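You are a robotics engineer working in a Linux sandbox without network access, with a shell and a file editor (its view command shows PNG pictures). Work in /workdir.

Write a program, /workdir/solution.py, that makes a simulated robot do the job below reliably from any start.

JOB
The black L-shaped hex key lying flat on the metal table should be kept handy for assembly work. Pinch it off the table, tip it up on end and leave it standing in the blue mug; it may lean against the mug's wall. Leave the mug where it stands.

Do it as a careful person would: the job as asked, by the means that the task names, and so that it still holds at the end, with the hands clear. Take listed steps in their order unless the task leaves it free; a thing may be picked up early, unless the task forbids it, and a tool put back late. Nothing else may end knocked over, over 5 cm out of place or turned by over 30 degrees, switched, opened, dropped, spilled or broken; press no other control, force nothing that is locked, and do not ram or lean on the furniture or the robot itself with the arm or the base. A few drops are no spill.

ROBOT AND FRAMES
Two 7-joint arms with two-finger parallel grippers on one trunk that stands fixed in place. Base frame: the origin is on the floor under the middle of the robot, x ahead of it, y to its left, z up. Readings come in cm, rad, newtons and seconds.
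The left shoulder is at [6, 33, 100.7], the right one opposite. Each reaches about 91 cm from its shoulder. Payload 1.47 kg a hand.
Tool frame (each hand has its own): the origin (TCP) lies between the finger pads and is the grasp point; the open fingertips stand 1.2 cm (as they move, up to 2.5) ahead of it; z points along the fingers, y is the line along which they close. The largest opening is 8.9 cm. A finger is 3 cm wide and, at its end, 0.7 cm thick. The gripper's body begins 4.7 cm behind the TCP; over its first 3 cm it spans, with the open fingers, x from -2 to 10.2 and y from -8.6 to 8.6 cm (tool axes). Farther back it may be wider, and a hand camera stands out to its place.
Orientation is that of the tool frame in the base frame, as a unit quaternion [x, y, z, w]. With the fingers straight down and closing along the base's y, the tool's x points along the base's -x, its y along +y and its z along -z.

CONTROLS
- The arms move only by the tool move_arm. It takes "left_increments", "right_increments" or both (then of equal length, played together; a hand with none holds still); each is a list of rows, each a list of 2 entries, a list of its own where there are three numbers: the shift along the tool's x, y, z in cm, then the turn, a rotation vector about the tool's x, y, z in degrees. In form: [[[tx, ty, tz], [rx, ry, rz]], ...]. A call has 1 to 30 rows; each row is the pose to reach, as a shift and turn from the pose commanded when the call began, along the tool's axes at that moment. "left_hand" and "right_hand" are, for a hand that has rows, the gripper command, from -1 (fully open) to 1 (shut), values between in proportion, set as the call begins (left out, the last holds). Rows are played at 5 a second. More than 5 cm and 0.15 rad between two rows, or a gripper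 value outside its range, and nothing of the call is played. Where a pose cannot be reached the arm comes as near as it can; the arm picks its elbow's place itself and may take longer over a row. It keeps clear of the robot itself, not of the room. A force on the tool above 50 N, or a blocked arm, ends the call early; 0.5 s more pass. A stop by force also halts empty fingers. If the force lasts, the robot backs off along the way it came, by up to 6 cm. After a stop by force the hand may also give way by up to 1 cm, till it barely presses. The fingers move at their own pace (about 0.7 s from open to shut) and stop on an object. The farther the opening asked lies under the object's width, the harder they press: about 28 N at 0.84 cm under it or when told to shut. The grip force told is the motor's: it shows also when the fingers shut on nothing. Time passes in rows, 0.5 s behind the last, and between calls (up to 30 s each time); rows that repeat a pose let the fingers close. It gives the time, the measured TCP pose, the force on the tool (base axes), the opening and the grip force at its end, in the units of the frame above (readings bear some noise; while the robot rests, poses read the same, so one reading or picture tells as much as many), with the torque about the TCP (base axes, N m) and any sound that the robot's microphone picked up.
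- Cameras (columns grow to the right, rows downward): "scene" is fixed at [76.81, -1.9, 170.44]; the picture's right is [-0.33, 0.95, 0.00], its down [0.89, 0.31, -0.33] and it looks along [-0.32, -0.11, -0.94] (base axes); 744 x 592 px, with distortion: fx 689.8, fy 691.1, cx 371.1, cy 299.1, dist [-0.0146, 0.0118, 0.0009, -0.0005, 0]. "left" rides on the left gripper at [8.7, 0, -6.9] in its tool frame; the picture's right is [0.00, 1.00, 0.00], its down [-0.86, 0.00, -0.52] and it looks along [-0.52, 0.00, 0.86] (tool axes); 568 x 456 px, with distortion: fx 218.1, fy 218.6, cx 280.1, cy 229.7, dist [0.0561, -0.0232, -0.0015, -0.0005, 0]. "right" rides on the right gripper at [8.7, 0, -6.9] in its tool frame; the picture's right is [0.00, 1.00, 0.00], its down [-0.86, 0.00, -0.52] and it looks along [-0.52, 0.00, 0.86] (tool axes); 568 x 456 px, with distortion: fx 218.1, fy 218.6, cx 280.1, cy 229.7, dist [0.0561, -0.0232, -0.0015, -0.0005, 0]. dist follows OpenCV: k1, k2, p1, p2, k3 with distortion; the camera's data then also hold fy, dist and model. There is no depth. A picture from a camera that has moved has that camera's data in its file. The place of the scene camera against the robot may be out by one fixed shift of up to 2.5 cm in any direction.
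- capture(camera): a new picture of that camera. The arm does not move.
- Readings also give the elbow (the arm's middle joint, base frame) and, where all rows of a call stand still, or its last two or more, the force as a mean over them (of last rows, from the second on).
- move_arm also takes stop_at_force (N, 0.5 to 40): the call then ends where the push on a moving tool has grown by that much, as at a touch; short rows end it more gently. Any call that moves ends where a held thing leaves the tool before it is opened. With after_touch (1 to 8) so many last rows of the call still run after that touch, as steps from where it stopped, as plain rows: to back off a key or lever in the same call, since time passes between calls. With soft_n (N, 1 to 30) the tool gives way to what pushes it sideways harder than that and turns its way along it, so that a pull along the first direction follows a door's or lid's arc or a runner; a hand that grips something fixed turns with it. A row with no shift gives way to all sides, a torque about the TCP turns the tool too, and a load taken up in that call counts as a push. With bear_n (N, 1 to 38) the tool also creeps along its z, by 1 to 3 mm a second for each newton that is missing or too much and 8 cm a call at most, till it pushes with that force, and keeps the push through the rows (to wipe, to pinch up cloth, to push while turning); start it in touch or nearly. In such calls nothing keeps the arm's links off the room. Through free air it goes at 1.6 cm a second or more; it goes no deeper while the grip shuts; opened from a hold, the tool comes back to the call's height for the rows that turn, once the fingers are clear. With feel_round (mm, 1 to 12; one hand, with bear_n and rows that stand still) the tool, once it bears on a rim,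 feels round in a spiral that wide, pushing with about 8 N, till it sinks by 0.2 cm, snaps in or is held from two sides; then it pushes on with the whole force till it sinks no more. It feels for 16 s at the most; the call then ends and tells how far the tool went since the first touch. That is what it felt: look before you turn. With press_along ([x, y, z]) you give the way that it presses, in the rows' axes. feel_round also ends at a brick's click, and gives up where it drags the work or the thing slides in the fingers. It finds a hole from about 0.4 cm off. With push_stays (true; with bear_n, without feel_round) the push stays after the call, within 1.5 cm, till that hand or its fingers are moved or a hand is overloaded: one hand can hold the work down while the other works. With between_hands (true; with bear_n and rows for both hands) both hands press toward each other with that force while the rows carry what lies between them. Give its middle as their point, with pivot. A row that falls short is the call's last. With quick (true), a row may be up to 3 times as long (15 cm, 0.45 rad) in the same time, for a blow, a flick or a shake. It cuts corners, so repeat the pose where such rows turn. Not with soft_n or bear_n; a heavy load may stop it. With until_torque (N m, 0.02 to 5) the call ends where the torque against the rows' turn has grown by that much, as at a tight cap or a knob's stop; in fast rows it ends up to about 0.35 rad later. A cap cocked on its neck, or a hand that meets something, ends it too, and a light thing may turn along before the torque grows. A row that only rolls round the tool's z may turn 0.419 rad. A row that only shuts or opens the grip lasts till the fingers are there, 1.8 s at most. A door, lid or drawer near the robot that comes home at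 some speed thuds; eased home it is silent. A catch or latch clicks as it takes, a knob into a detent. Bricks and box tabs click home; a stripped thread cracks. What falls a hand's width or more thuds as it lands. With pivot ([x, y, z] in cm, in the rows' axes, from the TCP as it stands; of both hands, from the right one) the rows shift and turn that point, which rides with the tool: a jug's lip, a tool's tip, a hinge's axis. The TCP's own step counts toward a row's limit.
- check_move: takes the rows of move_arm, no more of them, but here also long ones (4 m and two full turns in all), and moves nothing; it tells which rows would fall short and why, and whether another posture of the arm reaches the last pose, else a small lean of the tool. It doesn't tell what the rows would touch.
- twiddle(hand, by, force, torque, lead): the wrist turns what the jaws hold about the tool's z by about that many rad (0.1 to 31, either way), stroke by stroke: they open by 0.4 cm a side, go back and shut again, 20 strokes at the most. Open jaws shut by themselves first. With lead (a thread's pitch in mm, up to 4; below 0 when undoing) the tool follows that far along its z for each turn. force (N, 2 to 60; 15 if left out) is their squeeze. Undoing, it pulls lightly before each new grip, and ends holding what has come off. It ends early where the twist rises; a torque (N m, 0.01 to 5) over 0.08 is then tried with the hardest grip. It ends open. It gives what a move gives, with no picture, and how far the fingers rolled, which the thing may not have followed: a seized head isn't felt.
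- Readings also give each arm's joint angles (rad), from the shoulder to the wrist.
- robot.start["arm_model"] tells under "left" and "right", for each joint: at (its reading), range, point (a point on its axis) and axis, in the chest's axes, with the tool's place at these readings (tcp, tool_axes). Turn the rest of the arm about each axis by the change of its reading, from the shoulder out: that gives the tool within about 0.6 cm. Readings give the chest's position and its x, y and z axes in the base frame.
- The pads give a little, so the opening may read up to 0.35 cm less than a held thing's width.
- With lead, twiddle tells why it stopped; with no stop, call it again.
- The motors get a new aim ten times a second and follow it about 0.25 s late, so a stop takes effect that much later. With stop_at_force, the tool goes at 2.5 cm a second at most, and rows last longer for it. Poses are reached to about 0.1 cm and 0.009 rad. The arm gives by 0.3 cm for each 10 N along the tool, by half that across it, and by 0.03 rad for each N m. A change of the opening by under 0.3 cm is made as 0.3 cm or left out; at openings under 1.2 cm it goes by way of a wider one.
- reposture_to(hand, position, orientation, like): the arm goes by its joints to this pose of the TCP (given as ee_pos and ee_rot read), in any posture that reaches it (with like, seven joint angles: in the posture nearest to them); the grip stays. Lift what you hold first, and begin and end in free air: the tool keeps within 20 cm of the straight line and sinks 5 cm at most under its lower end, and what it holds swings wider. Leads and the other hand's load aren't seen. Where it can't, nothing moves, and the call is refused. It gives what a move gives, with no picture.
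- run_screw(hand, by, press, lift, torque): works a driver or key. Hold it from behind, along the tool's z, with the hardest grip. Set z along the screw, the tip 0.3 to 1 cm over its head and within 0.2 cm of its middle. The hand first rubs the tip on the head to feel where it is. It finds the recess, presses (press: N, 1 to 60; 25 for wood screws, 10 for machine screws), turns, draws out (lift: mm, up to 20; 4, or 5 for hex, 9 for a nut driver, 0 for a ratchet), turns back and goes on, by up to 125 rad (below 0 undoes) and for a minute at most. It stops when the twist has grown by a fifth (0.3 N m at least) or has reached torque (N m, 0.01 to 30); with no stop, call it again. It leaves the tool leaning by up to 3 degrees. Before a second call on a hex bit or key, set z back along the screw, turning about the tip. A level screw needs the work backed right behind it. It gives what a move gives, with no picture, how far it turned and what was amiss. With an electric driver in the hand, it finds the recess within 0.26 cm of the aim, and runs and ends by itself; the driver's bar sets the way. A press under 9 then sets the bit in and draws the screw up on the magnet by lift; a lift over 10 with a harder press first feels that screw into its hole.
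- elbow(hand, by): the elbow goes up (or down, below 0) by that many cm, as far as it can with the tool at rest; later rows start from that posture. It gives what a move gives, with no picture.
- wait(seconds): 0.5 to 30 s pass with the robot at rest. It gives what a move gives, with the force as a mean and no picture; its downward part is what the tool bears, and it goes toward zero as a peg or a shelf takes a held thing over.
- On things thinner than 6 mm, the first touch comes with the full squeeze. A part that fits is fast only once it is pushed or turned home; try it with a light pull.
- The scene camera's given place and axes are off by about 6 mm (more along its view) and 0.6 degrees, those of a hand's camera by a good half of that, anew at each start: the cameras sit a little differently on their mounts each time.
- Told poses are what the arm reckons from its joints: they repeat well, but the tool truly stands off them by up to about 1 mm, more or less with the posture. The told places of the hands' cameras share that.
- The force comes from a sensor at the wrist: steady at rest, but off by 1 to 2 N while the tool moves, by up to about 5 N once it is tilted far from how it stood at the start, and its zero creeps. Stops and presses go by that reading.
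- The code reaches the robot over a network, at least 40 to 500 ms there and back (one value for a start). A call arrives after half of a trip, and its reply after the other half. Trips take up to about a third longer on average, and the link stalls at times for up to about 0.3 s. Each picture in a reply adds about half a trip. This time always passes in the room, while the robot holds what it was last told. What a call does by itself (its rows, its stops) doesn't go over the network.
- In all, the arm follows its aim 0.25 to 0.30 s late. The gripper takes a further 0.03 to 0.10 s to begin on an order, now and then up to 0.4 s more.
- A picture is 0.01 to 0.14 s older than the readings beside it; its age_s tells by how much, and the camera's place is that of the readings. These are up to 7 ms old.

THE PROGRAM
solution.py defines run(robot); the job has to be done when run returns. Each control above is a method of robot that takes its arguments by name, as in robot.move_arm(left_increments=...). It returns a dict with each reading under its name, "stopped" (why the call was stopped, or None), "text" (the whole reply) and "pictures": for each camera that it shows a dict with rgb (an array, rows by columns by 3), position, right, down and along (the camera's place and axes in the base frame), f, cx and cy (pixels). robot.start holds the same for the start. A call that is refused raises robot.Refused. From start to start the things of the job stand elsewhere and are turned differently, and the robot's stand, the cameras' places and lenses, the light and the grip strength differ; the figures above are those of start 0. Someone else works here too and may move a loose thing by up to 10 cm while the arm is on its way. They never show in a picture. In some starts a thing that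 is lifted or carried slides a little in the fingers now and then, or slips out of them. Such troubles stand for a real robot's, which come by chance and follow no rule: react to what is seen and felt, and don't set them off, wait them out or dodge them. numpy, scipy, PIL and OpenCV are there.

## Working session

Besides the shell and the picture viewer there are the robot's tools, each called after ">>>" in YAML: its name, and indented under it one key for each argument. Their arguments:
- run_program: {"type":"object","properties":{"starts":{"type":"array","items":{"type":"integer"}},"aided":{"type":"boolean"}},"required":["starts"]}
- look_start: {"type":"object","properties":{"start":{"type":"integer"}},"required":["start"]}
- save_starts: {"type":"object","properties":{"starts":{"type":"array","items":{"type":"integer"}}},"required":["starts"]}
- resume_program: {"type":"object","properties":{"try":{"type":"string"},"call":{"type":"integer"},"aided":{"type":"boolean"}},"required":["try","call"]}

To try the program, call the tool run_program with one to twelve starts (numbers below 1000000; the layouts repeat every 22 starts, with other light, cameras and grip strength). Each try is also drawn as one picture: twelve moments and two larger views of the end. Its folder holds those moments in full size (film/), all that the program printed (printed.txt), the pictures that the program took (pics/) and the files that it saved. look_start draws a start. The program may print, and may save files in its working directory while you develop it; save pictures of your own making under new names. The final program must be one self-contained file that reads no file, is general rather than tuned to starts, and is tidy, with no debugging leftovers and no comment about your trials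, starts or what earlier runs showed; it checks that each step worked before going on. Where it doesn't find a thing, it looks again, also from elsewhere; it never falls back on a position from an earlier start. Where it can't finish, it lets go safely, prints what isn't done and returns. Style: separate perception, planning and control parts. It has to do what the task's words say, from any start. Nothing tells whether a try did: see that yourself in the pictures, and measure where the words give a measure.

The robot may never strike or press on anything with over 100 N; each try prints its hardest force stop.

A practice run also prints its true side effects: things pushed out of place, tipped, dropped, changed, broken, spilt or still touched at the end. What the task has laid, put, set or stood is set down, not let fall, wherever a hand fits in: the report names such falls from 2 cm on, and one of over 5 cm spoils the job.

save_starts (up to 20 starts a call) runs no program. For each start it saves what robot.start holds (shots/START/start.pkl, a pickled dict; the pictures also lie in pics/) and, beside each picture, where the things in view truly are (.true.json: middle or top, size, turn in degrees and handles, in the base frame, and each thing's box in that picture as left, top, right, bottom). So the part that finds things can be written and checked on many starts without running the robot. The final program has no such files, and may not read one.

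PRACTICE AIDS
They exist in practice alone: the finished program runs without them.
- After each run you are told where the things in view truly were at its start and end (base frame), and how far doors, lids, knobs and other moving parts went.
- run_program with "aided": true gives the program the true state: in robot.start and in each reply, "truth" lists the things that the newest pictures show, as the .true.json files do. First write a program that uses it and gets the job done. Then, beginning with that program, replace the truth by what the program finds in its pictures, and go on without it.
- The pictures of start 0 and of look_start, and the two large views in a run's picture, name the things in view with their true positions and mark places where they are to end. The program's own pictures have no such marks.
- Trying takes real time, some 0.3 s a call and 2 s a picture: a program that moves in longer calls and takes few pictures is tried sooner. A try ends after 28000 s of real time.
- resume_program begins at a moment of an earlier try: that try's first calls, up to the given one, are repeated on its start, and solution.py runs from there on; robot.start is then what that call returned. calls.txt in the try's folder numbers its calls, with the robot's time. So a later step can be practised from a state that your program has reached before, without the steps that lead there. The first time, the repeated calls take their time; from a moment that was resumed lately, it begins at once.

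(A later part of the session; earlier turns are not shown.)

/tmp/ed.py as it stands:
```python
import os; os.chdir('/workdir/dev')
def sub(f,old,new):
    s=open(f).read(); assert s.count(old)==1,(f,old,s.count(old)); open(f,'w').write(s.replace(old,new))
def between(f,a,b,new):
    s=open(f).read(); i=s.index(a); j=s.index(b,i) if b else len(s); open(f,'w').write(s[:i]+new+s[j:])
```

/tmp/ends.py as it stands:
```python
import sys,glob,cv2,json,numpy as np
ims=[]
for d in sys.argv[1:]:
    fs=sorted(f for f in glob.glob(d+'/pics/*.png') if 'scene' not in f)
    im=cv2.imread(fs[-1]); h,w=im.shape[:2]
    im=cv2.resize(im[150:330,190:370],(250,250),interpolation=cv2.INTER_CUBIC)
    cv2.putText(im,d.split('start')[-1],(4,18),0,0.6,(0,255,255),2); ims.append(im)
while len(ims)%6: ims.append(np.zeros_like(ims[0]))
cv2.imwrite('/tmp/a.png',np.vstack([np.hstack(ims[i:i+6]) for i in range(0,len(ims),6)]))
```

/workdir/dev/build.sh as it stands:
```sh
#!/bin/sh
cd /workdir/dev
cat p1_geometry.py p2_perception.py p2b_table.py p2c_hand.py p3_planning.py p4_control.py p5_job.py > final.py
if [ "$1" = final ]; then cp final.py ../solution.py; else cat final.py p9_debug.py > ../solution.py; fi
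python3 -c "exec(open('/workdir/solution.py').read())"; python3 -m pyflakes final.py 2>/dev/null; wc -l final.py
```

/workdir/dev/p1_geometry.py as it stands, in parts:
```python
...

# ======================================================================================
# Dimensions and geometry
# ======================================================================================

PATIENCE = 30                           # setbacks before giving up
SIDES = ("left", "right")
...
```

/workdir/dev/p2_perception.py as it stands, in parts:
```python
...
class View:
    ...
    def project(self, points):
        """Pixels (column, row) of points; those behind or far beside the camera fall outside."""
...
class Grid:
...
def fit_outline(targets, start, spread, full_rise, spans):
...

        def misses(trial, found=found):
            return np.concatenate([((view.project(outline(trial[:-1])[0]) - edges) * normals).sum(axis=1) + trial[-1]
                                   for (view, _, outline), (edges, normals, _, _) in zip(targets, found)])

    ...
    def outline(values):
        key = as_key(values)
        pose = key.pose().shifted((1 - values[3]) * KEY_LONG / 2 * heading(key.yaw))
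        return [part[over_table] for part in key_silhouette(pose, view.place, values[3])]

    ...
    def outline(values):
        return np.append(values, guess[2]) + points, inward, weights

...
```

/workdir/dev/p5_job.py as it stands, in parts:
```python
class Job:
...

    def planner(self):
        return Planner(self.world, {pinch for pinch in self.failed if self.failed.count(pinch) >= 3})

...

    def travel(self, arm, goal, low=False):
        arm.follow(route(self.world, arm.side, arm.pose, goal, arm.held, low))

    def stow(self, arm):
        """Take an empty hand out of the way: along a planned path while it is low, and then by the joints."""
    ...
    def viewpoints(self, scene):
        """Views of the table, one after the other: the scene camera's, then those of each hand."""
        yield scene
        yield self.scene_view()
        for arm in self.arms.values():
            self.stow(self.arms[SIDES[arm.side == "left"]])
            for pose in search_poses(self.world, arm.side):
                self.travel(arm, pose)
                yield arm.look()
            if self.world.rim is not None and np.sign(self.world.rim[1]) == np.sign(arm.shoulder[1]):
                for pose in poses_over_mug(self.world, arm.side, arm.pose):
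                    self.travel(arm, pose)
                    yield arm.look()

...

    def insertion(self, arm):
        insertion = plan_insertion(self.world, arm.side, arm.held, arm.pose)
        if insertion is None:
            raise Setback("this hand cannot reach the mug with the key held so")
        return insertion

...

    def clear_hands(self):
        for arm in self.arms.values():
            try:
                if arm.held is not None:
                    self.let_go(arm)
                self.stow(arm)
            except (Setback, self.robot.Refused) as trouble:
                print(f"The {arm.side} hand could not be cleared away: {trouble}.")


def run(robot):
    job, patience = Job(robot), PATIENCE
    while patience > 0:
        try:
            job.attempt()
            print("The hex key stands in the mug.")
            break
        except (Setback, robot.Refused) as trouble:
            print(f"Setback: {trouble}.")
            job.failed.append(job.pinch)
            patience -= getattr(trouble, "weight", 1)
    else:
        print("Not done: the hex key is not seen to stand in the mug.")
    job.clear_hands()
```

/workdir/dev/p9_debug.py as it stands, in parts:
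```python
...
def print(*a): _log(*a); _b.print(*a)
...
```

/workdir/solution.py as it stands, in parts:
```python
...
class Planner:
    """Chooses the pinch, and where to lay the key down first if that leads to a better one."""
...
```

>>> run_program:
  starts: [2013,2014,2015,2016,2017,2018,2019,2020,2021,2022,2023,2024]
  aided: false

```text
start 2013: the program ran to its end; ended at 344 s after 151 calls; force stops 0; side effects: none; picture: runs/017_start2013/film.png
truly, at the start (base frame, cm): large hex key middle [80.8, 29.1, 85.3], turned 3.0 degrees; mug top [84.4, -25.7, 85.7], turned 97.0 degrees
truly, at the end (base frame, cm): large hex key middle [84.7, -25.5, 90.4], turned 144.0 degrees
truly, parts that move: cabinet latch turns from 0 (shut) to 90 (open) degrees: -0 at the start, -0 to -0 on the way, -0 at the end; near organiser lid turns from 0 (shut) to 105 (open) degrees: -0 at the start, -0 to -0 on the way, -0 at the end; near organiser front clip turns from 0 (shut) to 75 (open) degrees: 0 at the start, 0 to 0 on the way, 0 at the end; control cabinet door turns from 0 (shut) to 115 (open) degrees: 0 at the start, 0 to 0 on the way, 0 at the end; waffle iron lid turns from 0 (shut) to 100 (open) degrees: -0 at the start, -0 to -0 on the way, -0 at the end; browning dial turns from 0 (shut) to 240 (open) degrees: 0 at the start, 0 to 0 on the way, 0 at the end
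Setback: the key is not under the fingers.
Setback: the key is not in the fingers.
Setback: the key is not in the fingers.
Setback: the key is not in the fingers.
Setback: the key is not in the fingers.
Setback: the key is not in the fingers.
The hex key stands in the mug.

start 2014: the program ran to its end; ended at 80 s after 36 calls; force stops 0; side effects: none; picture: runs/017_start2014/film.png
truly, at the start (base frame, cm): large hex key middle [75.3, -5.1, 85.3], turned -86.0 degrees; mug top [73.3, -20.0, 85.7], turned -85.0 degrees; mug middle [73.4, -21.8, 89.7], turned -85.0 degrees
truly, at the end (base frame, cm): large hex key middle [73.0, -19.3, 90.0], turned -55.0 degrees; mug top [73.3, -20.0, 85.7], turned -85.0 degrees
The hex key stands in the mug.

start 2015: the program ran to its end; ended at 255 s after 110 calls; force stops 0; side effects: none; picture: runs/017_start2015/film.png
truly, at the start (base frame, cm): large hex key middle [79.7, 6.7, 85.3], turned -75.0 degrees; mug top [63.8, -51.5, 85.7], turned -72.0 degrees; mug middle [64.3, -53.2, 89.7], turned -72.0 degrees
truly, at the end (base frame, cm): large hex key middle [64.7, -51.6, 90.4], turned 151.0 degrees; mug top [63.8, -51.5, 85.7], turned -72.0 degrees; mug middle [64.3, -53.2, 89.7], turned -72.0 degrees
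truly, parts that move: cabinet latch turns from 0 (shut) to 90 (open) degrees: -0 at the start, -0 to -0 on the way, -0 at the end; control cabinet door turns from 0 (shut) to 115 (open) degrees: 0 at the start, 0 to 0 on the way, 0 at the end; waffle iron lid turns from 0 (shut) to 100 (open) degrees: -0 at the start, -0 to -0 on the way, -0 at the end; browning dial turns from 0 (shut) to 240 (open) degrees: 0 at the start, 0 to 0 on the way, 0 at the end
Setback: the key is not under the fingers.
Setback: the key is not in the fingers.
Setback: the key is not in the fingers.
Setback: the key is not in the fingers.
The hex key stands in the mug.

start 2016: the program ran to its end; ended at 88 s after 36 calls; force stops 0; side effects: none; picture: runs/017_start2016/film.png
truly, at the start (base frame, cm): large hex key middle [82.1, 12.2, 85.3], turned 40.0 degrees; mug top [75.4, -38.9, 85.7], turned 13.0 degrees
truly, at the end (base frame, cm): large hex key middle [75.2, -39.4, 90.4], turned 142.0 degrees
truly, parts that move: cabinet latch turns from 0 (shut) to 90 (open) degrees: -0 at the start, -0 to -0 on the way, -0 at the end; control cabinet door turns from 0 (shut) to 115 (open) degrees: 0 at the start, 0 to 0 on the way, 0 at the end; browning dial turns from 0 (shut) to 240 (open) degrees: 0 at the start, 0 to 0 on the way, 0 at the end; waffle iron lid turns from 0 (shut) to 100 (open) degrees: -0 at the start, -0 to -0 on the way, -0 at the end
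The hex key stands in the mug.

start 2017: the program ran to its end; ended at 127 s after 58 calls; force stops 0; side effects: none; picture: runs/017_start2017/film.png
truly, at the start (base frame, cm): large hex key middle [73.2, 16.4, 85.3], turned -165.0 degrees; mug top [75.4, -9.6, 85.7], turned 87.0 degrees
truly, at the end (base frame, cm): large hex key middle [75.5, -9.4, 90.4], turned -164.0 degrees; mug top [75.4, -9.6, 85.7], turned 87.0 degrees
truly, parts that move: cabinet latch turns from 0 (shut) to 90 (open) degrees: -0 at the start, -0 to -0 on the way, -0 at the end; control cabinet door turns from 0 (shut) to 115 (open) degrees: 0 at the start, 0 to 0 on the way, 0 at the end
Setback: the key is not in the fingers.
The hex key stands in the mug.

start 2018: the program ran to its end; ended at 121 s after 51 calls; force stops 0; side effects: none; picture: runs/017_start2018/film.png
truly, at the start (base frame, cm): large hex key middle [78.9, -8.7, 85.3], turned -136.0 degrees; mug top [76.9, -28.8, 85.7], turned 149.0 degrees; mug middle [75.4, -27.9, 89.7], turned 149.0 degrees; round flask middle [88.0, 9.5, 91.8], turned -90.0 degrees
truly, at the end (base frame, cm): large hex key middle [76.9, -28.7, 90.4], turned -102.0 degrees; mug top [76.9, -28.8, 85.7], turned 149.0 degrees
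truly, parts that move: control cabinet door turns from 0 (shut) to 115 (open) degrees: 0 at the start, 0 to 0 on the way, 0 at the end; browning dial turns from 0 (shut) to 240 (open) degrees: 0 at the start, 0 to 0 on the way, 0 at the end; waffle iron lid turns from 0 (shut) to 100 (open) degrees: -0 at the start, -0 to -0 on the way, -0 at the end
The hex key stands in the mug.

start 2019: the program ran to its end; ended at 271 s after 121 calls; force stops 0; side effects: none; picture: runs/017_start2019/film.png
truly, at the start (base frame, cm): large hex key middle [76.7, 17.6, 85.3], turned 151.0 degrees; mug top [77.1, -24.3, 85.7], turned -32.0 degrees
truly, at the end (base frame, cm): large hex key middle [76.6, -25.1, 89.7], turned 113.0 degrees; mug top [77.1, -24.3, 85.7], turned -32.0 degrees
truly, parts that move: cabinet latch turns from 0 (shut) to 90 (open) degrees: -0 at the start, -0 to -0 on the way, -0 at the end; control cabinet door turns from 0 (shut) to 115 (open) degrees: 0 at the start, 0 to 0 on the way, 0 at the end; waffle iron lid turns from 0 (shut) to 100 (open) degrees: -0 at the start, -0 to -0 on the way, -0 at the end
Setback: the key is not in the fingers.
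Setback: the key is not in the fingers.
Setback: the key is not in the fingers.
The hex key stands in the mug.

start 2020: the program ran to its end; ended at 151 s after 66 calls; force stops 0; side effects: none; picture: runs/017_start2020/film.png
truly, at the start (base frame, cm): large hex key middle [61.6, 25.2, 85.3], turned 125.0 degrees; mug top [63.7, 10.3, 85.7], turned -129.0 degrees; mug middle [62.6, 8.9, 89.7], turned -129.0 degrees
truly, at the end (base frame, cm): large hex key middle [63.7, 9.0, 90.3], turned 118.0 degrees; mug top [63.7, 10.3, 85.7], turned -129.0 degrees
truly, parts that move: cabinet latch turns from 0 (shut) to 90 (open) degrees: -0 at the start, -0 to -0 on the way, -0 at the end; control cabinet door turns from 0 (shut) to 115 (open) degrees: 0 at the start, 0 to 0 on the way, 0 at the end; near organiser lid turns from 0 (shut) to 105 (open) degrees: -0 at the start, -0 to -0 on the way, -0 at the end; near organiser front clip turns from 0 (shut) to 75 (open) degrees: 0 at the start, 0 to 0 on the way, 0 at the end
Setback: the key is not under the fingers.
The hex key stands in the mug.

start 2021: the program ran to its end; ended at 114 s after 47 calls; force stops 0; side effects: none; picture: runs/017_start2021/film.png
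truly, at the start (base frame, cm): large hex key middle [73.3, 19.4, 85.3], turned -74.0 degrees; mug top [68.7, 4.8, 85.7], turned 146.0 degrees; mug middle [67.2, 5.8, 89.7], turned 146.0 degrees
truly, at the end (base frame, cm): large hex key middle [69.8, 4.8, 90.4], turned -135.0 degrees; mug top [68.7, 4.8, 85.7], turned 146.0 degrees
truly, parts that move: cabinet latch turns from 0 (shut) to 90 (open) degrees: -0 at the start, -0 to -0 on the way, -0 at the end; control cabinet door turns from 0 (shut) to 115 (open) degrees: 0 at the start, 0 to 0 on the way, 0 at the end
Setback: the key is not under the fingers.
The hex key stands in the mug.

start 2022: the program ran to its end; ended at 140 s after 67 calls; force stops 0; side effects: none; picture: runs/017_start2022/film.png
truly, at the start (base frame, cm): large hex key middle [65.3, -16.1, 85.3], turned 71.0 degrees; mug top [74.3, -31.3, 85.7], turned -101.0 degrees
truly, at the end (base frame, cm): large hex key middle [74.3, -31.7, 90.4], turned 162.0 degrees; mug top [74.3, -31.3, 85.7], turned -101.0 degrees
truly, parts that move: browning dial turns from 0 (shut) to 240 (open) degrees: 0 at the start, 0 to 0 on the way, 0 at the end; waffle iron lid turns from 0 (shut) to 100 (open) degrees: -0 at the start, -0 to -0 on the way, -0 at the end
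Setback: the key is not under the fingers.
Setback: the key is not in the fingers.
The hex key stands in the mug.

start 2023: the program ran to its end; ended at 148 s after 64 calls; force stops 0; side effects: none; picture: runs/017_start2023/film.png
truly, at the start (base frame, cm): large hex key middle [66.6, 2.8, 85.3], turned 43.0 degrees; mug top [77.7, -20.5, 85.7], turned -143.0 degrees
truly, at the end (base frame, cm): large hex key middle [78.0, -19.9, 90.3], turned -174.0 degrees; mug top [77.7, -20.5, 85.7], turned -143.0 degrees
truly, parts that move: control cabinet door turns from 0 (shut) to 115 (open) degrees: 0 at the start, 0 to 0 on the way, 0 at the end
Setback: the key is not under the fingers.
The hex key stands in the mug.

start 2024: the program ran to its end; ended at 80 s after 33 calls; force stops 0; side effects: none; picture: runs/017_start2024/film.png
truly, at the start (base frame, cm): large hex key middle [71.3, 0.8, 85.3], turned -32.0 degrees; mug middle [62.0, -26.9, 89.7], turned 76.0 degrees
truly, at the end (base frame, cm): large hex key middle [61.8, -27.5, 90.5], turned -47.0 degrees; mug middle [62.0, -26.9, 89.7], turned 76.0 degrees
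truly, parts that move: control cabinet door turns from 0 (shut) to 115 (open) degrees: 0 at the start, 0 to 0 on the way, 0 at the end
The hex key stands in the mug.
```

```bash
cd /workdir; python3 /tmp/ends.py runs/016_* runs/017_*; cp solution.py dev/final_46.py; cd dev; ./build.sh
```

```text
1426 final.py
```

View /tmp/a.png

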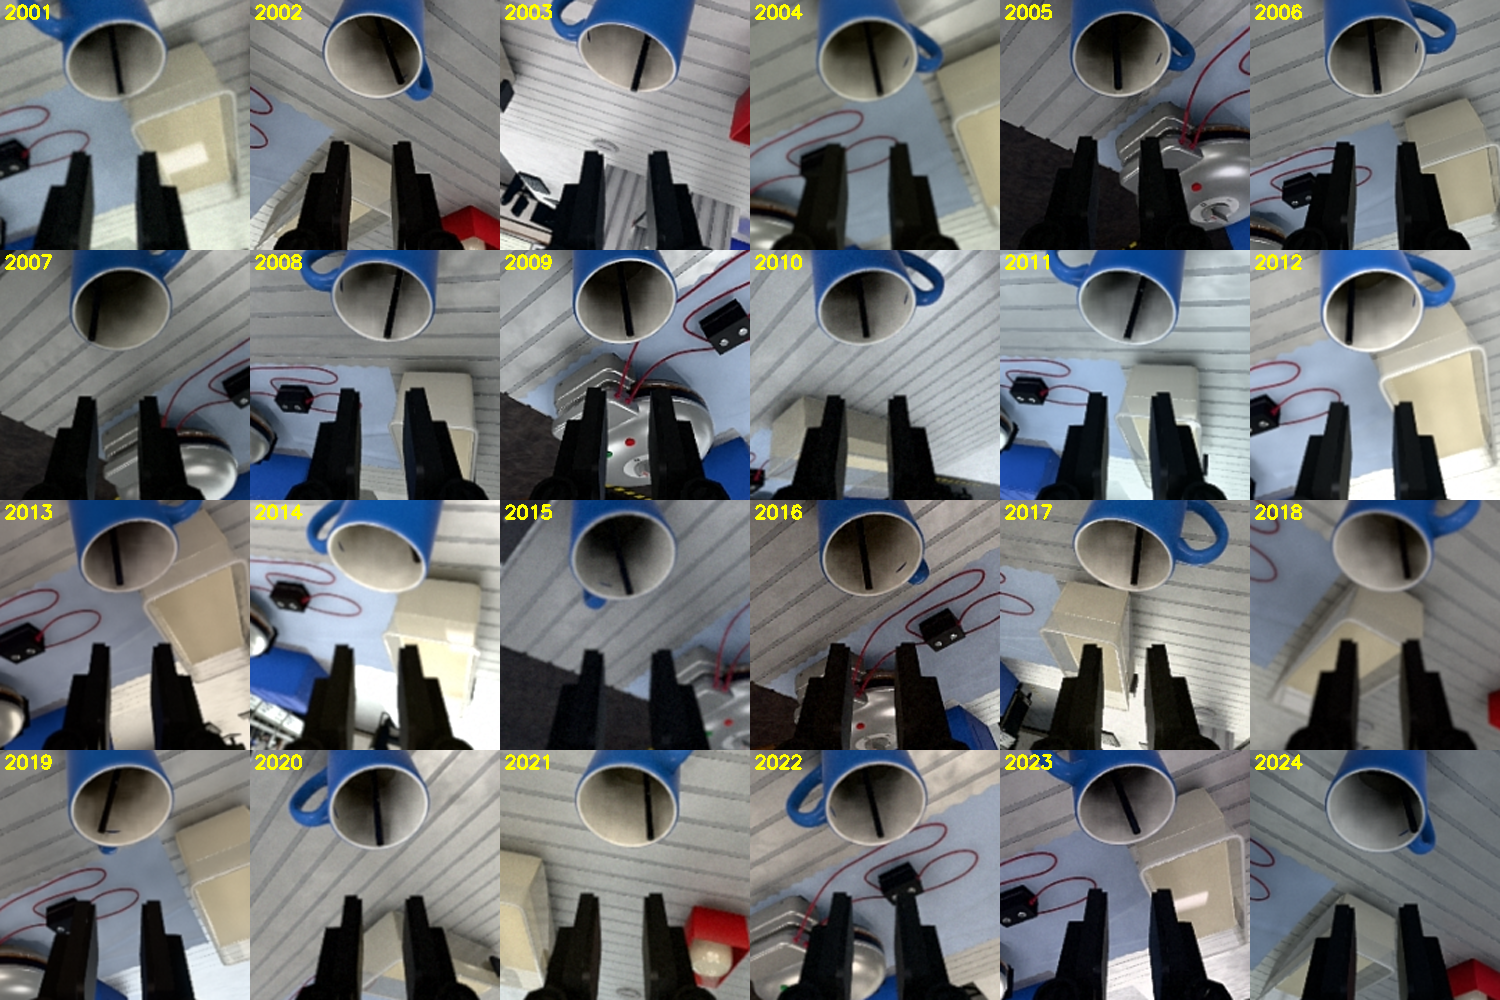

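>>> run_program:
  starts: [2019,2014,125,131]
  aided: true

```text
start 2019: the program ran to its end; ended at 216 s after 91 calls; force stops 0; side effects: none; picture: runs/018_start2019/film.png
truly, at the start (base frame, cm): large hex key middle [76.7, 17.6, 85.3], turned 151.0 degrees; mug top [77.1, -24.3, 85.7], turned -32.0 degrees
truly, at the end (base frame, cm): large hex key middle [77.1, -24.5, 90.4], turned 168.0 degrees; mug top [77.1, -24.3, 85.7], turned -32.0 degrees
truly, parts that move: cabinet latch turns from 0 (shut) to 90 (open) degrees: -0 at the start, -0 to -0 on the way, -0 at the end; control cabinet door turns from 0 (shut) to 115 (open) degrees: 0 at the start, 0 to 0 on the way, 0 at the end
Setback: the key is not under the fingers.
Setback: the key is not in the fingers.
The hex key stands in the mug.

start 2014: the program ran to its end; ended at 254 s after 113 calls; force stops 0; side effects: none; picture: runs/018_start2014/film.png
truly, at the start (base frame, cm): large hex key middle [75.3, -5.1, 85.3], turned -86.0 degrees; mug top [73.3, -20.0, 85.7], turned -85.0 degrees; mug middle [73.4, -21.8, 89.7], turned -85.0 degrees
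truly, at the end (base frame, cm): large hex key middle [74.7, -20.9, 90.5], turned 179.0 degrees; mug top [73.3, -20.0, 85.7], turned -85.0 degrees
truly, parts that move: cabinet latch turns from 0 (shut) to 90 (open) degrees: -0 at the start, -0 to -0 on the way, -0 at the end; control cabinet door turns from 0 (shut) to 115 (open) degrees: 0 at the start, 0 to 0 on the way, 0 at the end
Setback: the key is not in the fingers.
Setback: the key is not under the fingers.
Setback: the key is not in the fingers.
The hex key stands in the mug.

start 125: the program ran to its end; ended at 122 s after 55 calls; force stops 0; side effects: none; picture: runs/018_start125/film.png
truly, at the start (base frame, cm): large hex key middle [73.2, 16.4, 85.3], turned -165.0 degrees; mug top [75.4, -9.6, 85.7], turned 87.0 degrees; mug middle [75.5, -7.8, 89.7], turned 87.0 degrees
truly, at the end (base frame, cm): large hex key middle [76.4, -9.4, 90.5], turned -119.0 degrees; mug top [75.4, -9.6, 85.7], turned 87.0 degrees
truly, parts that move: cabinet latch turns from 0 (shut) to 90 (open) degrees: -0 at the start, -0 to -0 on the way, -0 at the end; control cabinet door turns from 0 (shut) to 115 (open) degrees: 0 at the start, 0 to 0 on the way, 0 at the end
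The hex key stands in the mug.

start 131: the program ran to its end; ended at 112 s after 55 calls; force stops 0; side effects: none; picture: runs/018_start131/film.png
truly, at the start (base frame, cm): large hex key middle [66.6, 2.8, 85.3], turned 43.0 degrees; mug top [77.7, -20.5, 85.7], turned -143.0 degrees
truly, at the end (base frame, cm): large hex key middle [77.7, -21.1, 90.2], turned 142.0 degrees; mug top [77.7, -20.5, 85.7], turned -143.0 degrees
truly, parts that move: control cabinet door turns from 0 (shut) to 115 (open) degrees: 0 at the start, 0 to 0 on the way, 0 at the end
Setback: the key is not in the fingers.
The hex key stands in the mug.
```

```bash
cd /workdir/dev; python3 - <<'E'
exec(open('/tmp/ed.py').read())
s=open('p5_job.py').read()
s='''# ======================================================================================
# The job
# ======================================================================================

'''+s.lstrip('\n')
assert s.count('self.stow(self.arms[SIDES[arm.side == "left"]])')==2
s=s.replace('self.stow(self.arms[SIDES[arm.side == "left"]])','self.stow(self.other(arm))')
open('p5_job.py','w').write(s)
sub('p5_job.py','''    def planner(self):
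        return Planner(''','''    def other(self, arm):
        return self.arms["right" if arm.side == "left" else "left"]

    def planner(self):
        """A planner for the world as it is known now, which shuns pinches that keep failing."""
        return Planner(''')
sub('p5_job.py','''    def travel(self, arm, goal, low=False):
''','''    def travel(self, arm, goal, low=False):
        """Go to a pose along a route that clears the things."""
''')
sub('p5_job.py','''    def insertion(self, arm):
''','''    def insertion(self, arm):
        """The way into the mug for the key as this arm holds it now."""
''')
sub('p5_job.py','''    def clear_hands(self):
''','''    def clear_hands(self):
        """End with both hands empty and beside the table."""
''')
sub('p5_job.py','''def run(robot):
''','''def run(robot):
    """Do the job, going on from a fresh look after each setback, and clear the hands."""
''')
sub('p1_geometry.py','# setbacks before giving up','# summed weight of the setbacks at which to give up')
sub('p2_perception.py','''        def misses(trial, found=found):
            return np.concatenate([((view.project(outline(trial[:-1])[0]) - edges) * normals).sum(axis=1) + trial[-1]
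''','''        def misses(guess, found=found):
            return np.concatenate([((view.project(outline(guess[:-1])[0]) - edges) * normals).sum(axis=1) + guess[-1]
''')
E
./build.sh final; diff final_46.py ../solution.py; awk 'length > 120' ../solution.py; grep -n -B3 -A6 '^# The job' ../solution.py; python3 - <<'E'
import ast,re
s=open('/workdir/solution.py').read(); t=ast.parse(s)
names=[n.name for n in ast.walk(t) if isinstance(n,(ast.FunctionDef,ast.ClassDef))]+[x.id for n in t.body if isinstance(n,ast.Assign) for g in n.targets for x in ast.walk(g) if isinstance(x,ast.Name)]
print('unused:',[n for n in set(names) if len(re.findall(r'\b'+n+r'\b',s))<2])
E
```

```text
1438 final.py
22c22
< PATIENCE = 30                           # setbacks before giving up
---
> PATIENCE = 30                           # summed weight of the setbacks at which to give up
262,263c262,263
<         def misses(trial, found=found):
<             return np.concatenate([((view.project(outline(trial[:-1])[0]) - edges) * normals).sum(axis=1) + trial[-1]
---
>         def misses(guess, found=found):
>             return np.concatenate([((view.project(outline(guess[:-1])[0]) - edges) * normals).sum(axis=1) + guess[-1]
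1136a1137,1140
> # ======================================================================================
> # The job
> # ======================================================================================
> 
1147a1152,1154
>     def other(self, arm):
>         return self.arms["right" if arm.side == "left" else "left"]
> 
1148a1156
>         """A planner for the world as it is known now, which shuns pinches that keep failing."""
1153a1162
>         """Go to a pose along a route that clears the things."""
1190c1199
<             self.stow(self.arms[SIDES[arm.side == "left"]])
---
>             self.stow(self.other(arm))
1261c1270
<             self.stow(self.arms[SIDES[arm.side == "left"]])
---
>             self.stow(self.other(arm))
1322a1332
>         """The way into the mug for the key as this arm holds it now."""
1403a1414
>         """End with both hands empty and beside the table."""
1413a1425
>     """Do the job, going on from a fresh look after each setback, and clear the hands."""
1135-
1136-
1137-# ======================================================================================
1138:# The job
1139-# ======================================================================================
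1140-
1141-class Job:
1142-    """The steps of the job; each makes sure that it worked, and raises a Setback if not."""
1143-
1144-    def __init__(self, robot):
unused: ['__getitem__']
```

>>> run_program:
  starts: [30001,30002,30003,30004,30005,30006,30007,30008,30009,30010,30011,30012]
  aided: false

```text
start 30001: the program ran to its end; ended at 127 s after 55 calls; force stops 0; side effects: none; picture: runs/019_start30001/film.png
truly, at the start (base frame, cm): large hex key middle [73.2, 16.4, 85.3], turned -165.0 degrees; mug top [75.4, -9.6, 85.7], turned 87.0 degrees; mug middle [75.5, -7.8, 89.7], turned 87.0 degrees
truly, at the end (base frame, cm): large hex key middle [76.9, -10.1, 90.4], turned -170.0 degrees; mug top [75.4, -9.6, 85.7], turned 87.0 degrees
truly, parts that move: cabinet latch turns from 0 (shut) to 90 (open) degrees: -0 at the start, -0 to -0 on the way, -0 at the end; control cabinet door turns from 0 (shut) to 115 (open) degrees: 0 at the start, 0 to 0 on the way, 0 at the end
The hex key stands in the mug.

start 30002: the program ran to its end; ended at 174 s after 64 calls; force stops 0; side effects: none; picture: runs/019_start30002/film.png
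truly, at the start (base frame, cm): large hex key middle [78.9, -8.7, 85.3], turned -136.0 degrees; mug top [76.9, -28.8, 85.7], turned 149.0 degrees; mug middle [75.4, -27.9, 89.7], turned 149.0 degrees
truly, at the end (base frame, cm): large hex key middle [76.2, -28.6, 89.7], turned -66.0 degrees; mug top [76.9, -28.8, 85.7], turned 149.0 degrees
truly, parts that move: control cabinet door turns from 0 (shut) to 115 (open) degrees: 0 at the start, 0 to 0 on the way, 0 at the end; browning dial turns from 0 (shut) to 240 (open) degrees: 0 at the start, 0 to 0 on the way, 0 at the end; waffle iron lid turns from 0 (shut) to 100 (open) degrees: -0 at the start, -0 to -0 on the way, -0 at the end
Setback: the key is not under the fingers.
The hex key stands in the mug.

start 30003: the program ran to its end; ended at 127 s after 56 calls; force stops 0; side effects: none; picture: runs/019_start30003/film.png
truly, at the start (base frame, cm): large hex key middle [76.7, 17.6, 85.3], turned 151.0 degrees; mug top [77.1, -24.3, 85.7], turned -32.0 degrees
truly, at the end (base frame, cm): large hex key middle [77.3, -24.0, 89.8], turned -74.0 degrees; mug top [77.1, -24.3, 85.7], turned -32.0 degrees
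truly, parts that move: cabinet latch turns from 0 (shut) to 90 (open) degrees: -0 at the start, -0 to -0 on the way, -0 at the end; control cabinet door turns from 0 (shut) to 115 (open) degrees: 0 at the start, 0 to 0 on the way, 0 at the end
The hex key stands in the mug.

start 30004: the program ran to its end; ended at 152 s after 67 calls; force stops 0; side effects: none; picture: runs/019_start30004/film.png
truly, at the start (base frame, cm): large hex key middle [61.6, 25.2, 85.3], turned 125.0 degrees; mug top [63.7, 10.3, 85.7], turned -129.0 degrees; mug middle [62.6, 8.9, 89.7], turned -129.0 degrees
truly, at the end (base frame, cm): large hex key middle [63.6, 10.0, 90.4], turned 143.0 degrees; mug top [63.7, 10.3, 85.7], turned -129.0 degrees
truly, parts that move: cabinet latch turns from 0 (shut) to 90 (open) degrees: -0 at the start, -0 to -0 on the way, -0 at the end; control cabinet door turns from 0 (shut) to 115 (open) degrees: 0 at the start, 0 to 0 on the way, 0 at the end; near organiser lid turns from 0 (shut) to 105 (open) degrees: -0 at the start, -0 to -0 on the way, -0 at the end; near organiser front clip turns from 0 (shut) to 75 (open) degrees: 0 at the start, 0 to 0 on the way, 0 at the end
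Setback: the key is not under the fingers.
The hex key stands in the mug.

start 30005: the program ran to its end; ended at 67 s after 32 calls; force stops 0; side effects: none; picture: runs/019_start30005/film.png
truly, at the start (base frame, cm): large hex key middle [73.3, 19.4, 85.3], turned -74.0 degrees; mug top [68.7, 4.8, 85.7], turned 146.0 degrees; mug middle [67.2, 5.8, 89.7], turned 146.0 degrees
truly, at the end (base frame, cm): large hex key middle [68.8, 4.8, 90.4], turned -133.0 degrees; mug top [68.7, 4.8, 85.7], turned 146.0 degrees
truly, parts that move: cabinet latch turns from 0 (shut) to 90 (open) degrees: -0 at the start, -0 to -0 on the way, -0 at the end; control cabinet door turns from 0 (shut) to 115 (open) degrees: 0 at the start, 0 to 0 on the way, 0 at the end
The hex key stands in the mug.

start 30006: the program ran to its end; ended at 100 s after 46 calls; force stops 0; side effects: none; picture: runs/019_start30006/film.png
truly, at the start (base frame, cm): large hex key middle [65.3, -16.1, 85.3], turned 71.0 degrees; mug top [74.3, -31.3, 85.7], turned -101.0 degrees; mug middle [73.9, -33.1, 89.7], turned -101.0 degrees
truly, at the end (base frame, cm): large hex key middle [74.5, -32.2, 90.4], turned 154.0 degrees; mug top [74.3, -31.3, 85.7], turned -101.0 degrees
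truly, parts that move: browning dial turns from 0 (shut) to 240 (open) degrees: 0 at the start, 0 to 0 on the way, 0 at the end; waffle iron lid turns from 0 (shut) to 100 (open) degrees: -0 at the start, -0 to -0 on the way, -0 at the end
Setback: the key is not under the fingers.
The hex key stands in the mug.

start 30007: the program ran to its end; ended at 125 s after 47 calls; force stops 0; side effects: none; picture: runs/019_start30007/film.png
truly, at the start (base frame, cm): large hex key middle [66.6, 2.8, 85.3], turned 43.0 degrees; mug top [77.7, -20.5, 85.7], turned -143.0 degrees; mug middle [76.3, -21.6, 89.7], turned -143.0 degrees
truly, at the end (base frame, cm): large hex key middle [77.9, -21.0, 90.4], turned 137.0 degrees; mug top [77.7, -20.5, 85.7], turned -143.0 degrees
Setback: the key is not under the fingers.
The hex key stands in the mug.

start 30008: the program ran to its end; ended at 83 s after 33 calls; force stops 0; side effects: none; picture: runs/019_start30008/film.png
truly, at the start (base frame, cm): large hex key middle [71.3, 0.8, 85.3], turned -32.0 degrees; mug top [61.6, -28.6, 85.7], turned 76.0 degrees; mug middle [62.0, -26.9, 89.7], turned 76.0 degrees
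truly, at the end (base frame, cm): large hex key middle [61.7, -28.5, 90.4], turned -102.0 degrees; mug top [61.6, -28.6, 85.7], turned 76.0 degrees; mug middle [62.0, -26.9, 89.7], turned 76.0 degrees
truly, parts that move: control cabinet door turns from 0 (shut) to 115 (open) degrees: 0 at the start, 0 to 0 on the way, 0 at the end
The hex key stands in the mug.

start 30009: the program ran to its end; ended at 551 s after 253 calls; force stops 0; side effects: none; picture: runs/019_start30009/film.png
truly, at the start (base frame, cm): large hex key middle [69.6, 34.1, 85.3], turned -94.0 degrees; mug top [87.0, 2.5, 85.7], turned -84.0 degrees
truly, at the end (base frame, cm): large hex key middle [86.1, 2.7, 90.0], turned -4.0 degrees; mug top [87.0, 2.5, 85.7], turned -84.0 degrees
truly, parts that move: cabinet latch turns from 0 (shut) to 90 (open) degrees: -0 at the start, -0 to -0 on the way, -0 at the end; near organiser front clip turns from 0 (shut) to 75 (open) degrees: 0 at the start, 0 to 0 on the way, 0 at the end; near organiser lid turns from 0 (shut) to 105 (open) degrees: -0 at the start, -0 to -0 on the way, -0 at the end; control cabinet door turns from 0 (shut) to 115 (open) degrees: 0 at the start, 0 to 0 on the way, 0 at the end
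Setback: the key is not in the fingers.
Setback: the key is not under the fingers.
Setback: the key is not in the fingers.
Setback: the key is not in the fingers.
Setback: the key is not in the fingers.
Setback: the key is not in the fingers.
Setback: the key is not in the fingers.
Setback: the key is not in the fingers.
Setback: the key is not in the fingers.
The hex key stands in the mug.

start 30010: the program ran to its end; ended at 74 s after 32 calls; force stops 0; side effects: none; picture: runs/019_start30010/film.png
truly, at the start (base frame, cm): large hex key middle [66.7, -8.8, 85.3], turned 48.0 degrees; mug top [70.5, -26.4, 85.7], turned 48.0 degrees
truly, at the end (base frame, cm): large hex key middle [71.2, -27.6, 90.4], turned 145.0 degrees; mug top [70.5, -26.4, 85.7], turned 48.0 degrees
truly, parts that move: browning dial turns from 0 (shut) to 240 (open) degrees: 0 at the start, 0 to 0 on the way, 0 at the end; waffle iron lid turns from 0 (shut) to 100 (open) degrees: -0 at the start, -0 to -0 on the way, -0 at the end
The hex key stands in the mug.

start 30011: the program ran to its end; ended at 70 s after 33 calls; force stops 0; side effects: none; picture: runs/019_start30011/film.png
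truly, at the start (base frame, cm): large hex key middle [67.7, -14.6, 85.3], turned 77.0 degrees; mug top [68.4, -50.1, 85.7], turned 24.0 degrees; mug middle [70.0, -49.4, 89.7], turned 24.0 degrees
truly, at the end (base frame, cm): large hex key middle [68.8, -51.3, 90.4], turned 137.0 degrees; mug top [68.4, -50.1, 85.7], turned 24.0 degrees; mug middle [70.0, -49.4, 89.7], turned 24.0 degrees
truly, parts that move: waffle iron lid turns from 0 (shut) to 100 (open) degrees: -0 at the start, -0 to -0 on the way, -0 at the end; browning dial turns from 0 (shut) to 240 (open) degrees: 0 at the start, 0 to 0 on the way, 0 at the end
The hex key stands in the mug.

start 30012: the program ran to its end; ended at 160 s after 65 calls; force stops 0; side effects: none; picture: runs/019_start30012/film.png
truly, at the start (base frame, cm): large hex key middle [72.2, -1.7, 85.3], turned 158.0 degrees; mug top [73.4, -20.6, 85.7], turned 70.0 degrees
truly, at the end (base frame, cm): large hex key middle [73.9, -21.7, 90.3], turned 143.0 degrees; mug top [73.4, -20.6, 85.7], turned 70.0 degrees
truly, parts that move: control cabinet door turns from 0 (shut) to 115 (open) degrees: 0 at the start, 0 to 0 on the way, 0 at the end; waffle iron lid turns from 0 (shut) to 100 (open) degrees: -0 at the start, -0 to -0 on the way, -0 at the end; browning dial turns from 0 (shut) to 240 (open) degrees: 0 at the start, 0 to 0 on the way, 0 at the end
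Setback: the key is not under the fingers.
The hex key stands in the mug.
```

>>> run_program:
  starts: [30013,30014,30015,30016,30017,30018,30019,30020,30021,30022,30023,30024]
  aided: false

```text
start 30013: the program ran to its end; ended at 245 s after 99 calls; force stops 0; side effects: none; picture: runs/020_start30013/film.png
truly, at the start (base frame, cm): large hex key middle [62.8, 15.3, 85.3], turned -138.0 degrees; mug top [60.9, -42.9, 85.7], turned 93.0 degrees; mug middle [60.8, -41.1, 89.7], turned 93.0 degrees
truly, at the end (base frame, cm): large hex key middle [61.2, -44.1, 90.3], turned 134.0 degrees; mug top [60.9, -42.9, 85.7], turned 93.0 degrees; mug middle [60.8, -41.1, 89.7], turned 93.0 degrees
truly, parts that move: cabinet latch turns from 0 (shut) to 90 (open) degrees: -0 at the start, -0 to -0 on the way, -0 at the end; control cabinet door turns from 0 (shut) to 115 (open) degrees: 0 at the start, 0 to 0 on the way, 0 at the end; waffle iron lid turns from 0 (shut) to 100 (open) degrees: -0 at the start, -0 to -0 on the way, -0 at the end; browning dial turns from 0 (shut) to 240 (open) degrees: 0 at the start, 0 to 0 on the way, 0 at the end
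Setback: the key is not under the fingers.
The hex key stands in the mug.

start 30014: the program ran to its end; ended at 110 s after 46 calls; force stops 0; side effects: none; picture: runs/020_start30014/film.png
truly, at the start (base frame, cm): large hex key middle [71.4, 12.9, 85.3], turned -50.0 degrees; mug top [62.3, -14.3, 85.7], turned -106.0 degrees; mug middle [61.8, -16.0, 89.7], turned -106.0 degrees
truly, at the end (base frame, cm): large hex key middle [62.0, -13.7, 90.0], turned -47.0 degrees
truly, parts that move: cabinet latch turns from 0 (shut) to 90 (open) degrees: -0 at the start, -0 to -0 on the way, -0 at the end
Setback: the key is not under the fingers.
The hex key stands in the mug.

start 30015: the program ran to its end; ended at 77 s after 32 calls; force stops 0; side effects: none; picture: runs/020_start30015/film.png
truly, at the start (base frame, cm): large hex key middle [61.3, -8.3, 85.3], turned 34.0 degrees; mug top [72.4, -41.1, 85.7], turned 123.0 degrees
truly, at the end (base frame, cm): large hex key middle [72.6, -41.8, 90.4], turned 143.0 degrees; mug top [72.4, -41.1, 85.7], turned 123.0 degrees
truly, parts that move: waffle iron lid turns from 0 (shut) to 100 (open) degrees: -0 at the start, -0 to -0 on the way, -0 at the end; browning dial turns from 0 (shut) to 240 (open) degrees: 0 at the start, 0 to 0 on the way, 0 at the end
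The hex key stands in the mug.

start 30016: the program ran to its end; ended at 161 s after 64 calls; force stops 0; side effects: none; picture: runs/020_start30016/film.png
truly, at the start (base frame, cm): large hex key middle [77.2, 29.0, 85.3], turned 58.0 degrees; mug top [76.7, 10.9, 85.7], turned 37.0 degrees
truly, at the end (base frame, cm): large hex key middle [77.0, 11.0, 90.3], turned 150.0 degrees; mug top [76.7, 10.9, 85.7], turned 37.0 degrees
truly, parts that move: cabinet latch turns from 0 (shut) to 90 (open) degrees: -0 at the start, -0 to -0 on the way, -0 at the end; near organiser lid turns from 0 (shut) to 105 (open) degrees: -0 at the start, -0 to -0 on the way, -0 at the end; near organiser front clip turns from 0 (shut) to 75 (open) degrees: 0 at the start, 0 to 0 on the way, 0 at the end; control cabinet door turns from 0 (shut) to 115 (open) degrees: 0 at the start, 0 to 0 on the way, 0 at the end
Setback: the key is not under the fingers.
The hex key stands in the mug.

start 30017: the program ran to its end; ended at 259 s after 115 calls; force stops 0; side effects: none; picture: runs/020_start30017/film.png
truly, at the start (base frame, cm): large hex key middle [59.8, 16.0, 85.3], turned -144.0 degrees; mug top [63.4, -16.5, 85.7], turned -120.0 degrees; mug middle [62.5, -18.1, 89.7], turned -120.0 degrees
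truly, at the end (base frame, cm): large hex key middle [63.9, -17.8, 90.5], turned 139.0 degrees; mug top [63.4, -16.5, 85.7], turned -120.0 degrees
truly, parts that move: cabinet latch turns from 0 (shut) to 90 (open) degrees: -0 at the start, -0 to -0 on the way, -0 at the end; control cabinet door turns from 0 (shut) to 115 (open) degrees: 0 at the start, 0 to 0 on the way, 0 at the end; near organiser lid turns from 0 (shut) to 105 (open) degrees: -0 at the start, -0 to -0 on the way, -0 at the end; near organiser front clip turns from 0 (shut) to 75 (open) degrees: 0 at the start, 0 to 0 on the way, 0 at the end
Setback: the key is not under the fingers.
Setback: the key is not in the fingers.
The hex key stands in the mug.

start 30018: the program ran to its end; ended at 125 s after 57 calls; force stops 0; side effects: none; picture: runs/020_start30018/film.png
truly, at the start (base frame, cm): large hex key middle [63.3, 27.0, 85.3], turned 134.0 degrees; mug top [73.1, -19.7, 85.7], turned 70.0 degrees; mug middle [73.7, -18.0, 89.7], turned 70.0 degrees
truly, at the end (base frame, cm): large hex key middle [73.9, -20.5, 90.4], turned 166.0 degrees; mug top [73.1, -19.7, 85.7], turned 70.0 degrees
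truly, parts that move: cabinet latch turns from 0 (shut) to 90 (open) degrees: -0 at the start, -0 to -0 on the way, -0 at the end
The hex key stands in the mug.

start 30019: the program ran to its end; ended at 156 s after 59 calls; force stops 0; side effects: none; picture: runs/020_start30019/film.png
truly, at the start (base frame, cm): large hex key middle [80.8, 29.1, 85.3], turned 3.0 degrees; mug top [84.4, -25.7, 85.7], turned 97.0 degrees
truly, at the end (base frame, cm): large hex key middle [85.4, -26.6, 90.4], turned 163.0 degrees; mug top [84.4, -25.7, 85.7], turned 97.0 degrees
truly, parts that move: cabinet latch turns from 0 (shut) to 90 (open) degrees: -0 at the start, -0 to -0 on the way, -0 at the end; near organiser lid turns from 0 (shut) to 105 (open) degrees: -0 at the start, -0 to -0 on the way, -0 at the end; near organiser front clip turns from 0 (shut) to 75 (open) degrees: 0 at the start, 0 to 0 on the way, 0 at the end; control cabinet door turns from 0 (shut) to 115 (open) degrees: 0 at the start, 0 to 0 on the way, 0 at the end; waffle iron lid turns from 0 (shut) to 100 (open) degrees: -0 at the start, -0 to -0 on the way, -0 at the end
The hex key stands in the mug.

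start 30020: the program ran to its end; ended at 275 s after 119 calls; force stops 0; side effects: none; picture: runs/020_start30020/film.png
truly, at the start (base frame, cm): large hex key middle [75.3, -5.1, 85.3], turned -86.0 degrees; mug top [73.3, -20.0, 85.7], turned -85.0 degrees; mug middle [73.4, -21.8, 89.7], turned -85.0 degrees
truly, at the end (base frame, cm): large hex key middle [73.8, -19.0, 90.5], turned -76.0 degrees; mug top [73.3, -20.0, 85.7], turned -85.0 degrees
truly, parts that move: control cabinet door turns from 0 (shut) to 115 (open) degrees: 0 at the start, 0 to 0 on the way, 0 at the end
Setback: the key is not in the fingers.
Setback: the key is not in the fingers.
Setback: the key is not in the fingers.
The hex key stands in the mug.

start 30021: the program ran to its end; ended at 168 s after 56 calls; force stops 0; side effects: none; picture: runs/020_start30021/film.png
truly, at the start (base frame, cm): large hex key middle [79.7, 6.7, 85.3], turned -75.0 degrees; mug top [63.8, -51.5, 85.7], turned -72.0 degrees; mug middle [64.4, -53.2, 89.7], turned -72.0 degrees
truly, at the end (base frame, cm): large hex key middle [63.9, -51.4, 90.4], turned -128.0 degrees; mug middle [64.4, -53.2, 89.7], turned -72.0 degrees
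truly, parts that move: cabinet latch turns from 0 (shut) to 90 (open) degrees: -0 at the start, -0 to -0 on the way, -0 at the end; waffle iron lid turns from 0 (shut) to 100 (open) degrees: -0 at the start, -0 to -0 on the way, -0 at the end; browning dial turns from 0 (shut) to 240 (open) degrees: 0 at the start, 0 to 0 on the way, 0 at the end
The hex key stands in the mug.

start 30022: the program ran to its end; ended at 182 s after 69 calls; force stops 0; side effects: none; picture: runs/020_start30022/film.png
truly, at the start (base frame, cm): large hex key middle [82.1, 12.2, 85.3], turned 40.0 degrees; mug top [75.4, -38.9, 85.7], turned 13.0 degrees; mug middle [77.1, -38.5, 89.7], turned 13.0 degrees
truly, at the end (base frame, cm): large hex key middle [75.7, -39.9, 90.4], turned 144.0 degrees; mug top [75.4, -38.9, 85.7], turned 13.0 degrees
truly, parts that move: cabinet latch turns from 0 (shut) to 90 (open) degrees: -0 at the start, -0 to -0 on the way, -0 at the end; control cabinet door turns from 0 (shut) to 115 (open) degrees: 0 at the start, 0 to 0 on the way, 0 at the end; browning dial turns from 0 (shut) to 240 (open) degrees: 0 at the start, 0 to 0 on the way, 0 at the end; waffle iron lid turns from 0 (shut) to 100 (open) degrees: -0 at the start, -0 to -0 on the way, -0 at the end
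Setback: the key is not under the fingers.
The hex key stands in the mug.

start 30023: the program ran to its end; ended at 244 s after 115 calls; force stops 0; side effects: none; picture: runs/020_start30023/film.png
truly, at the start (base frame, cm): large hex key middle [73.2, 16.4, 85.3], turned -165.0 degrees; mug top [75.4, -9.6, 85.7], turned 87.0 degrees; mug middle [75.5, -7.8, 89.7], turned 87.0 degrees
truly, at the end (base frame, cm): large hex key middle [76.6, -10.2, 90.4], turned 173.0 degrees; mug top [75.4, -9.6, 85.7], turned 87.0 degrees
truly, parts that move: cabinet latch turns from 0 (shut) to 90 (open) degrees: -0 at the start, -0 to -0 on the way, -0 at the end; control cabinet door turns from 0 (shut) to 115 (open) degrees: 0 at the start, 0 to 0 on the way, 0 at the end; near organiser lid turns from 0 (shut) to 105 (open) degrees: -0 at the start, -0 to -0 on the way, -0 at the end; near organiser front clip turns from 0 (shut) to 75 (open) degrees: 0 at the start, 0 to 0 on the way, 0 at the end
Setback: the key is not in the fingers.
Setback: the key is not in the fingers.
Setback: the key is not in the fingers.
The hex key stands in the mug.

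start 30024: the program ran to its end; ended at 117 s after 51 calls; force stops 0; side effects: none; picture: runs/020_start30024/film.png
truly, at the start (base frame, cm): large hex key middle [78.9, -8.7, 85.3], turned -136.0 degrees; mug top [76.9, -28.8, 85.7], turned 149.0 degrees
truly, at the end (base frame, cm): large hex key middle [77.8, -28.2, 90.4], turned -111.0 degrees; mug top [76.9, -28.8, 85.7], turned 149.0 degrees
truly, parts that move: control cabinet door turns from 0 (shut) to 115 (open) degrees: 0 at the start, 0 to 0 on the way, 0 at the end; browning dial turns from 0 (shut) to 240 (open) degrees: 0 at the start, 0 to 0 on the way, 0 at the end; waffle iron lid turns from 0 (shut) to 100 (open) degrees: -0 at the start, -0 to -0 on the way, -0 at the end
The hex key stands in the mug.
```

```bash
cd /workdir; cp solution.py dev/final_24.py; python3 /tmp/ends.py runs/019_* runs/020_*; tail -12 runs/019_start30002/calls.txt | cut -c1-200
```

```text
53 143.8 s move_arm
54 144.3 s capture
55 148.8 s move_arm
56 149.1 s capture
57 151.6 s move_arm
58 155.9 s move_arm
59 161.0 s move_arm
60 162.9 s move_arm
61 165.6 s move_arm
62 168.2 s move_arm
63 168.6 s capture
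64 173.8 s reposture_to
```

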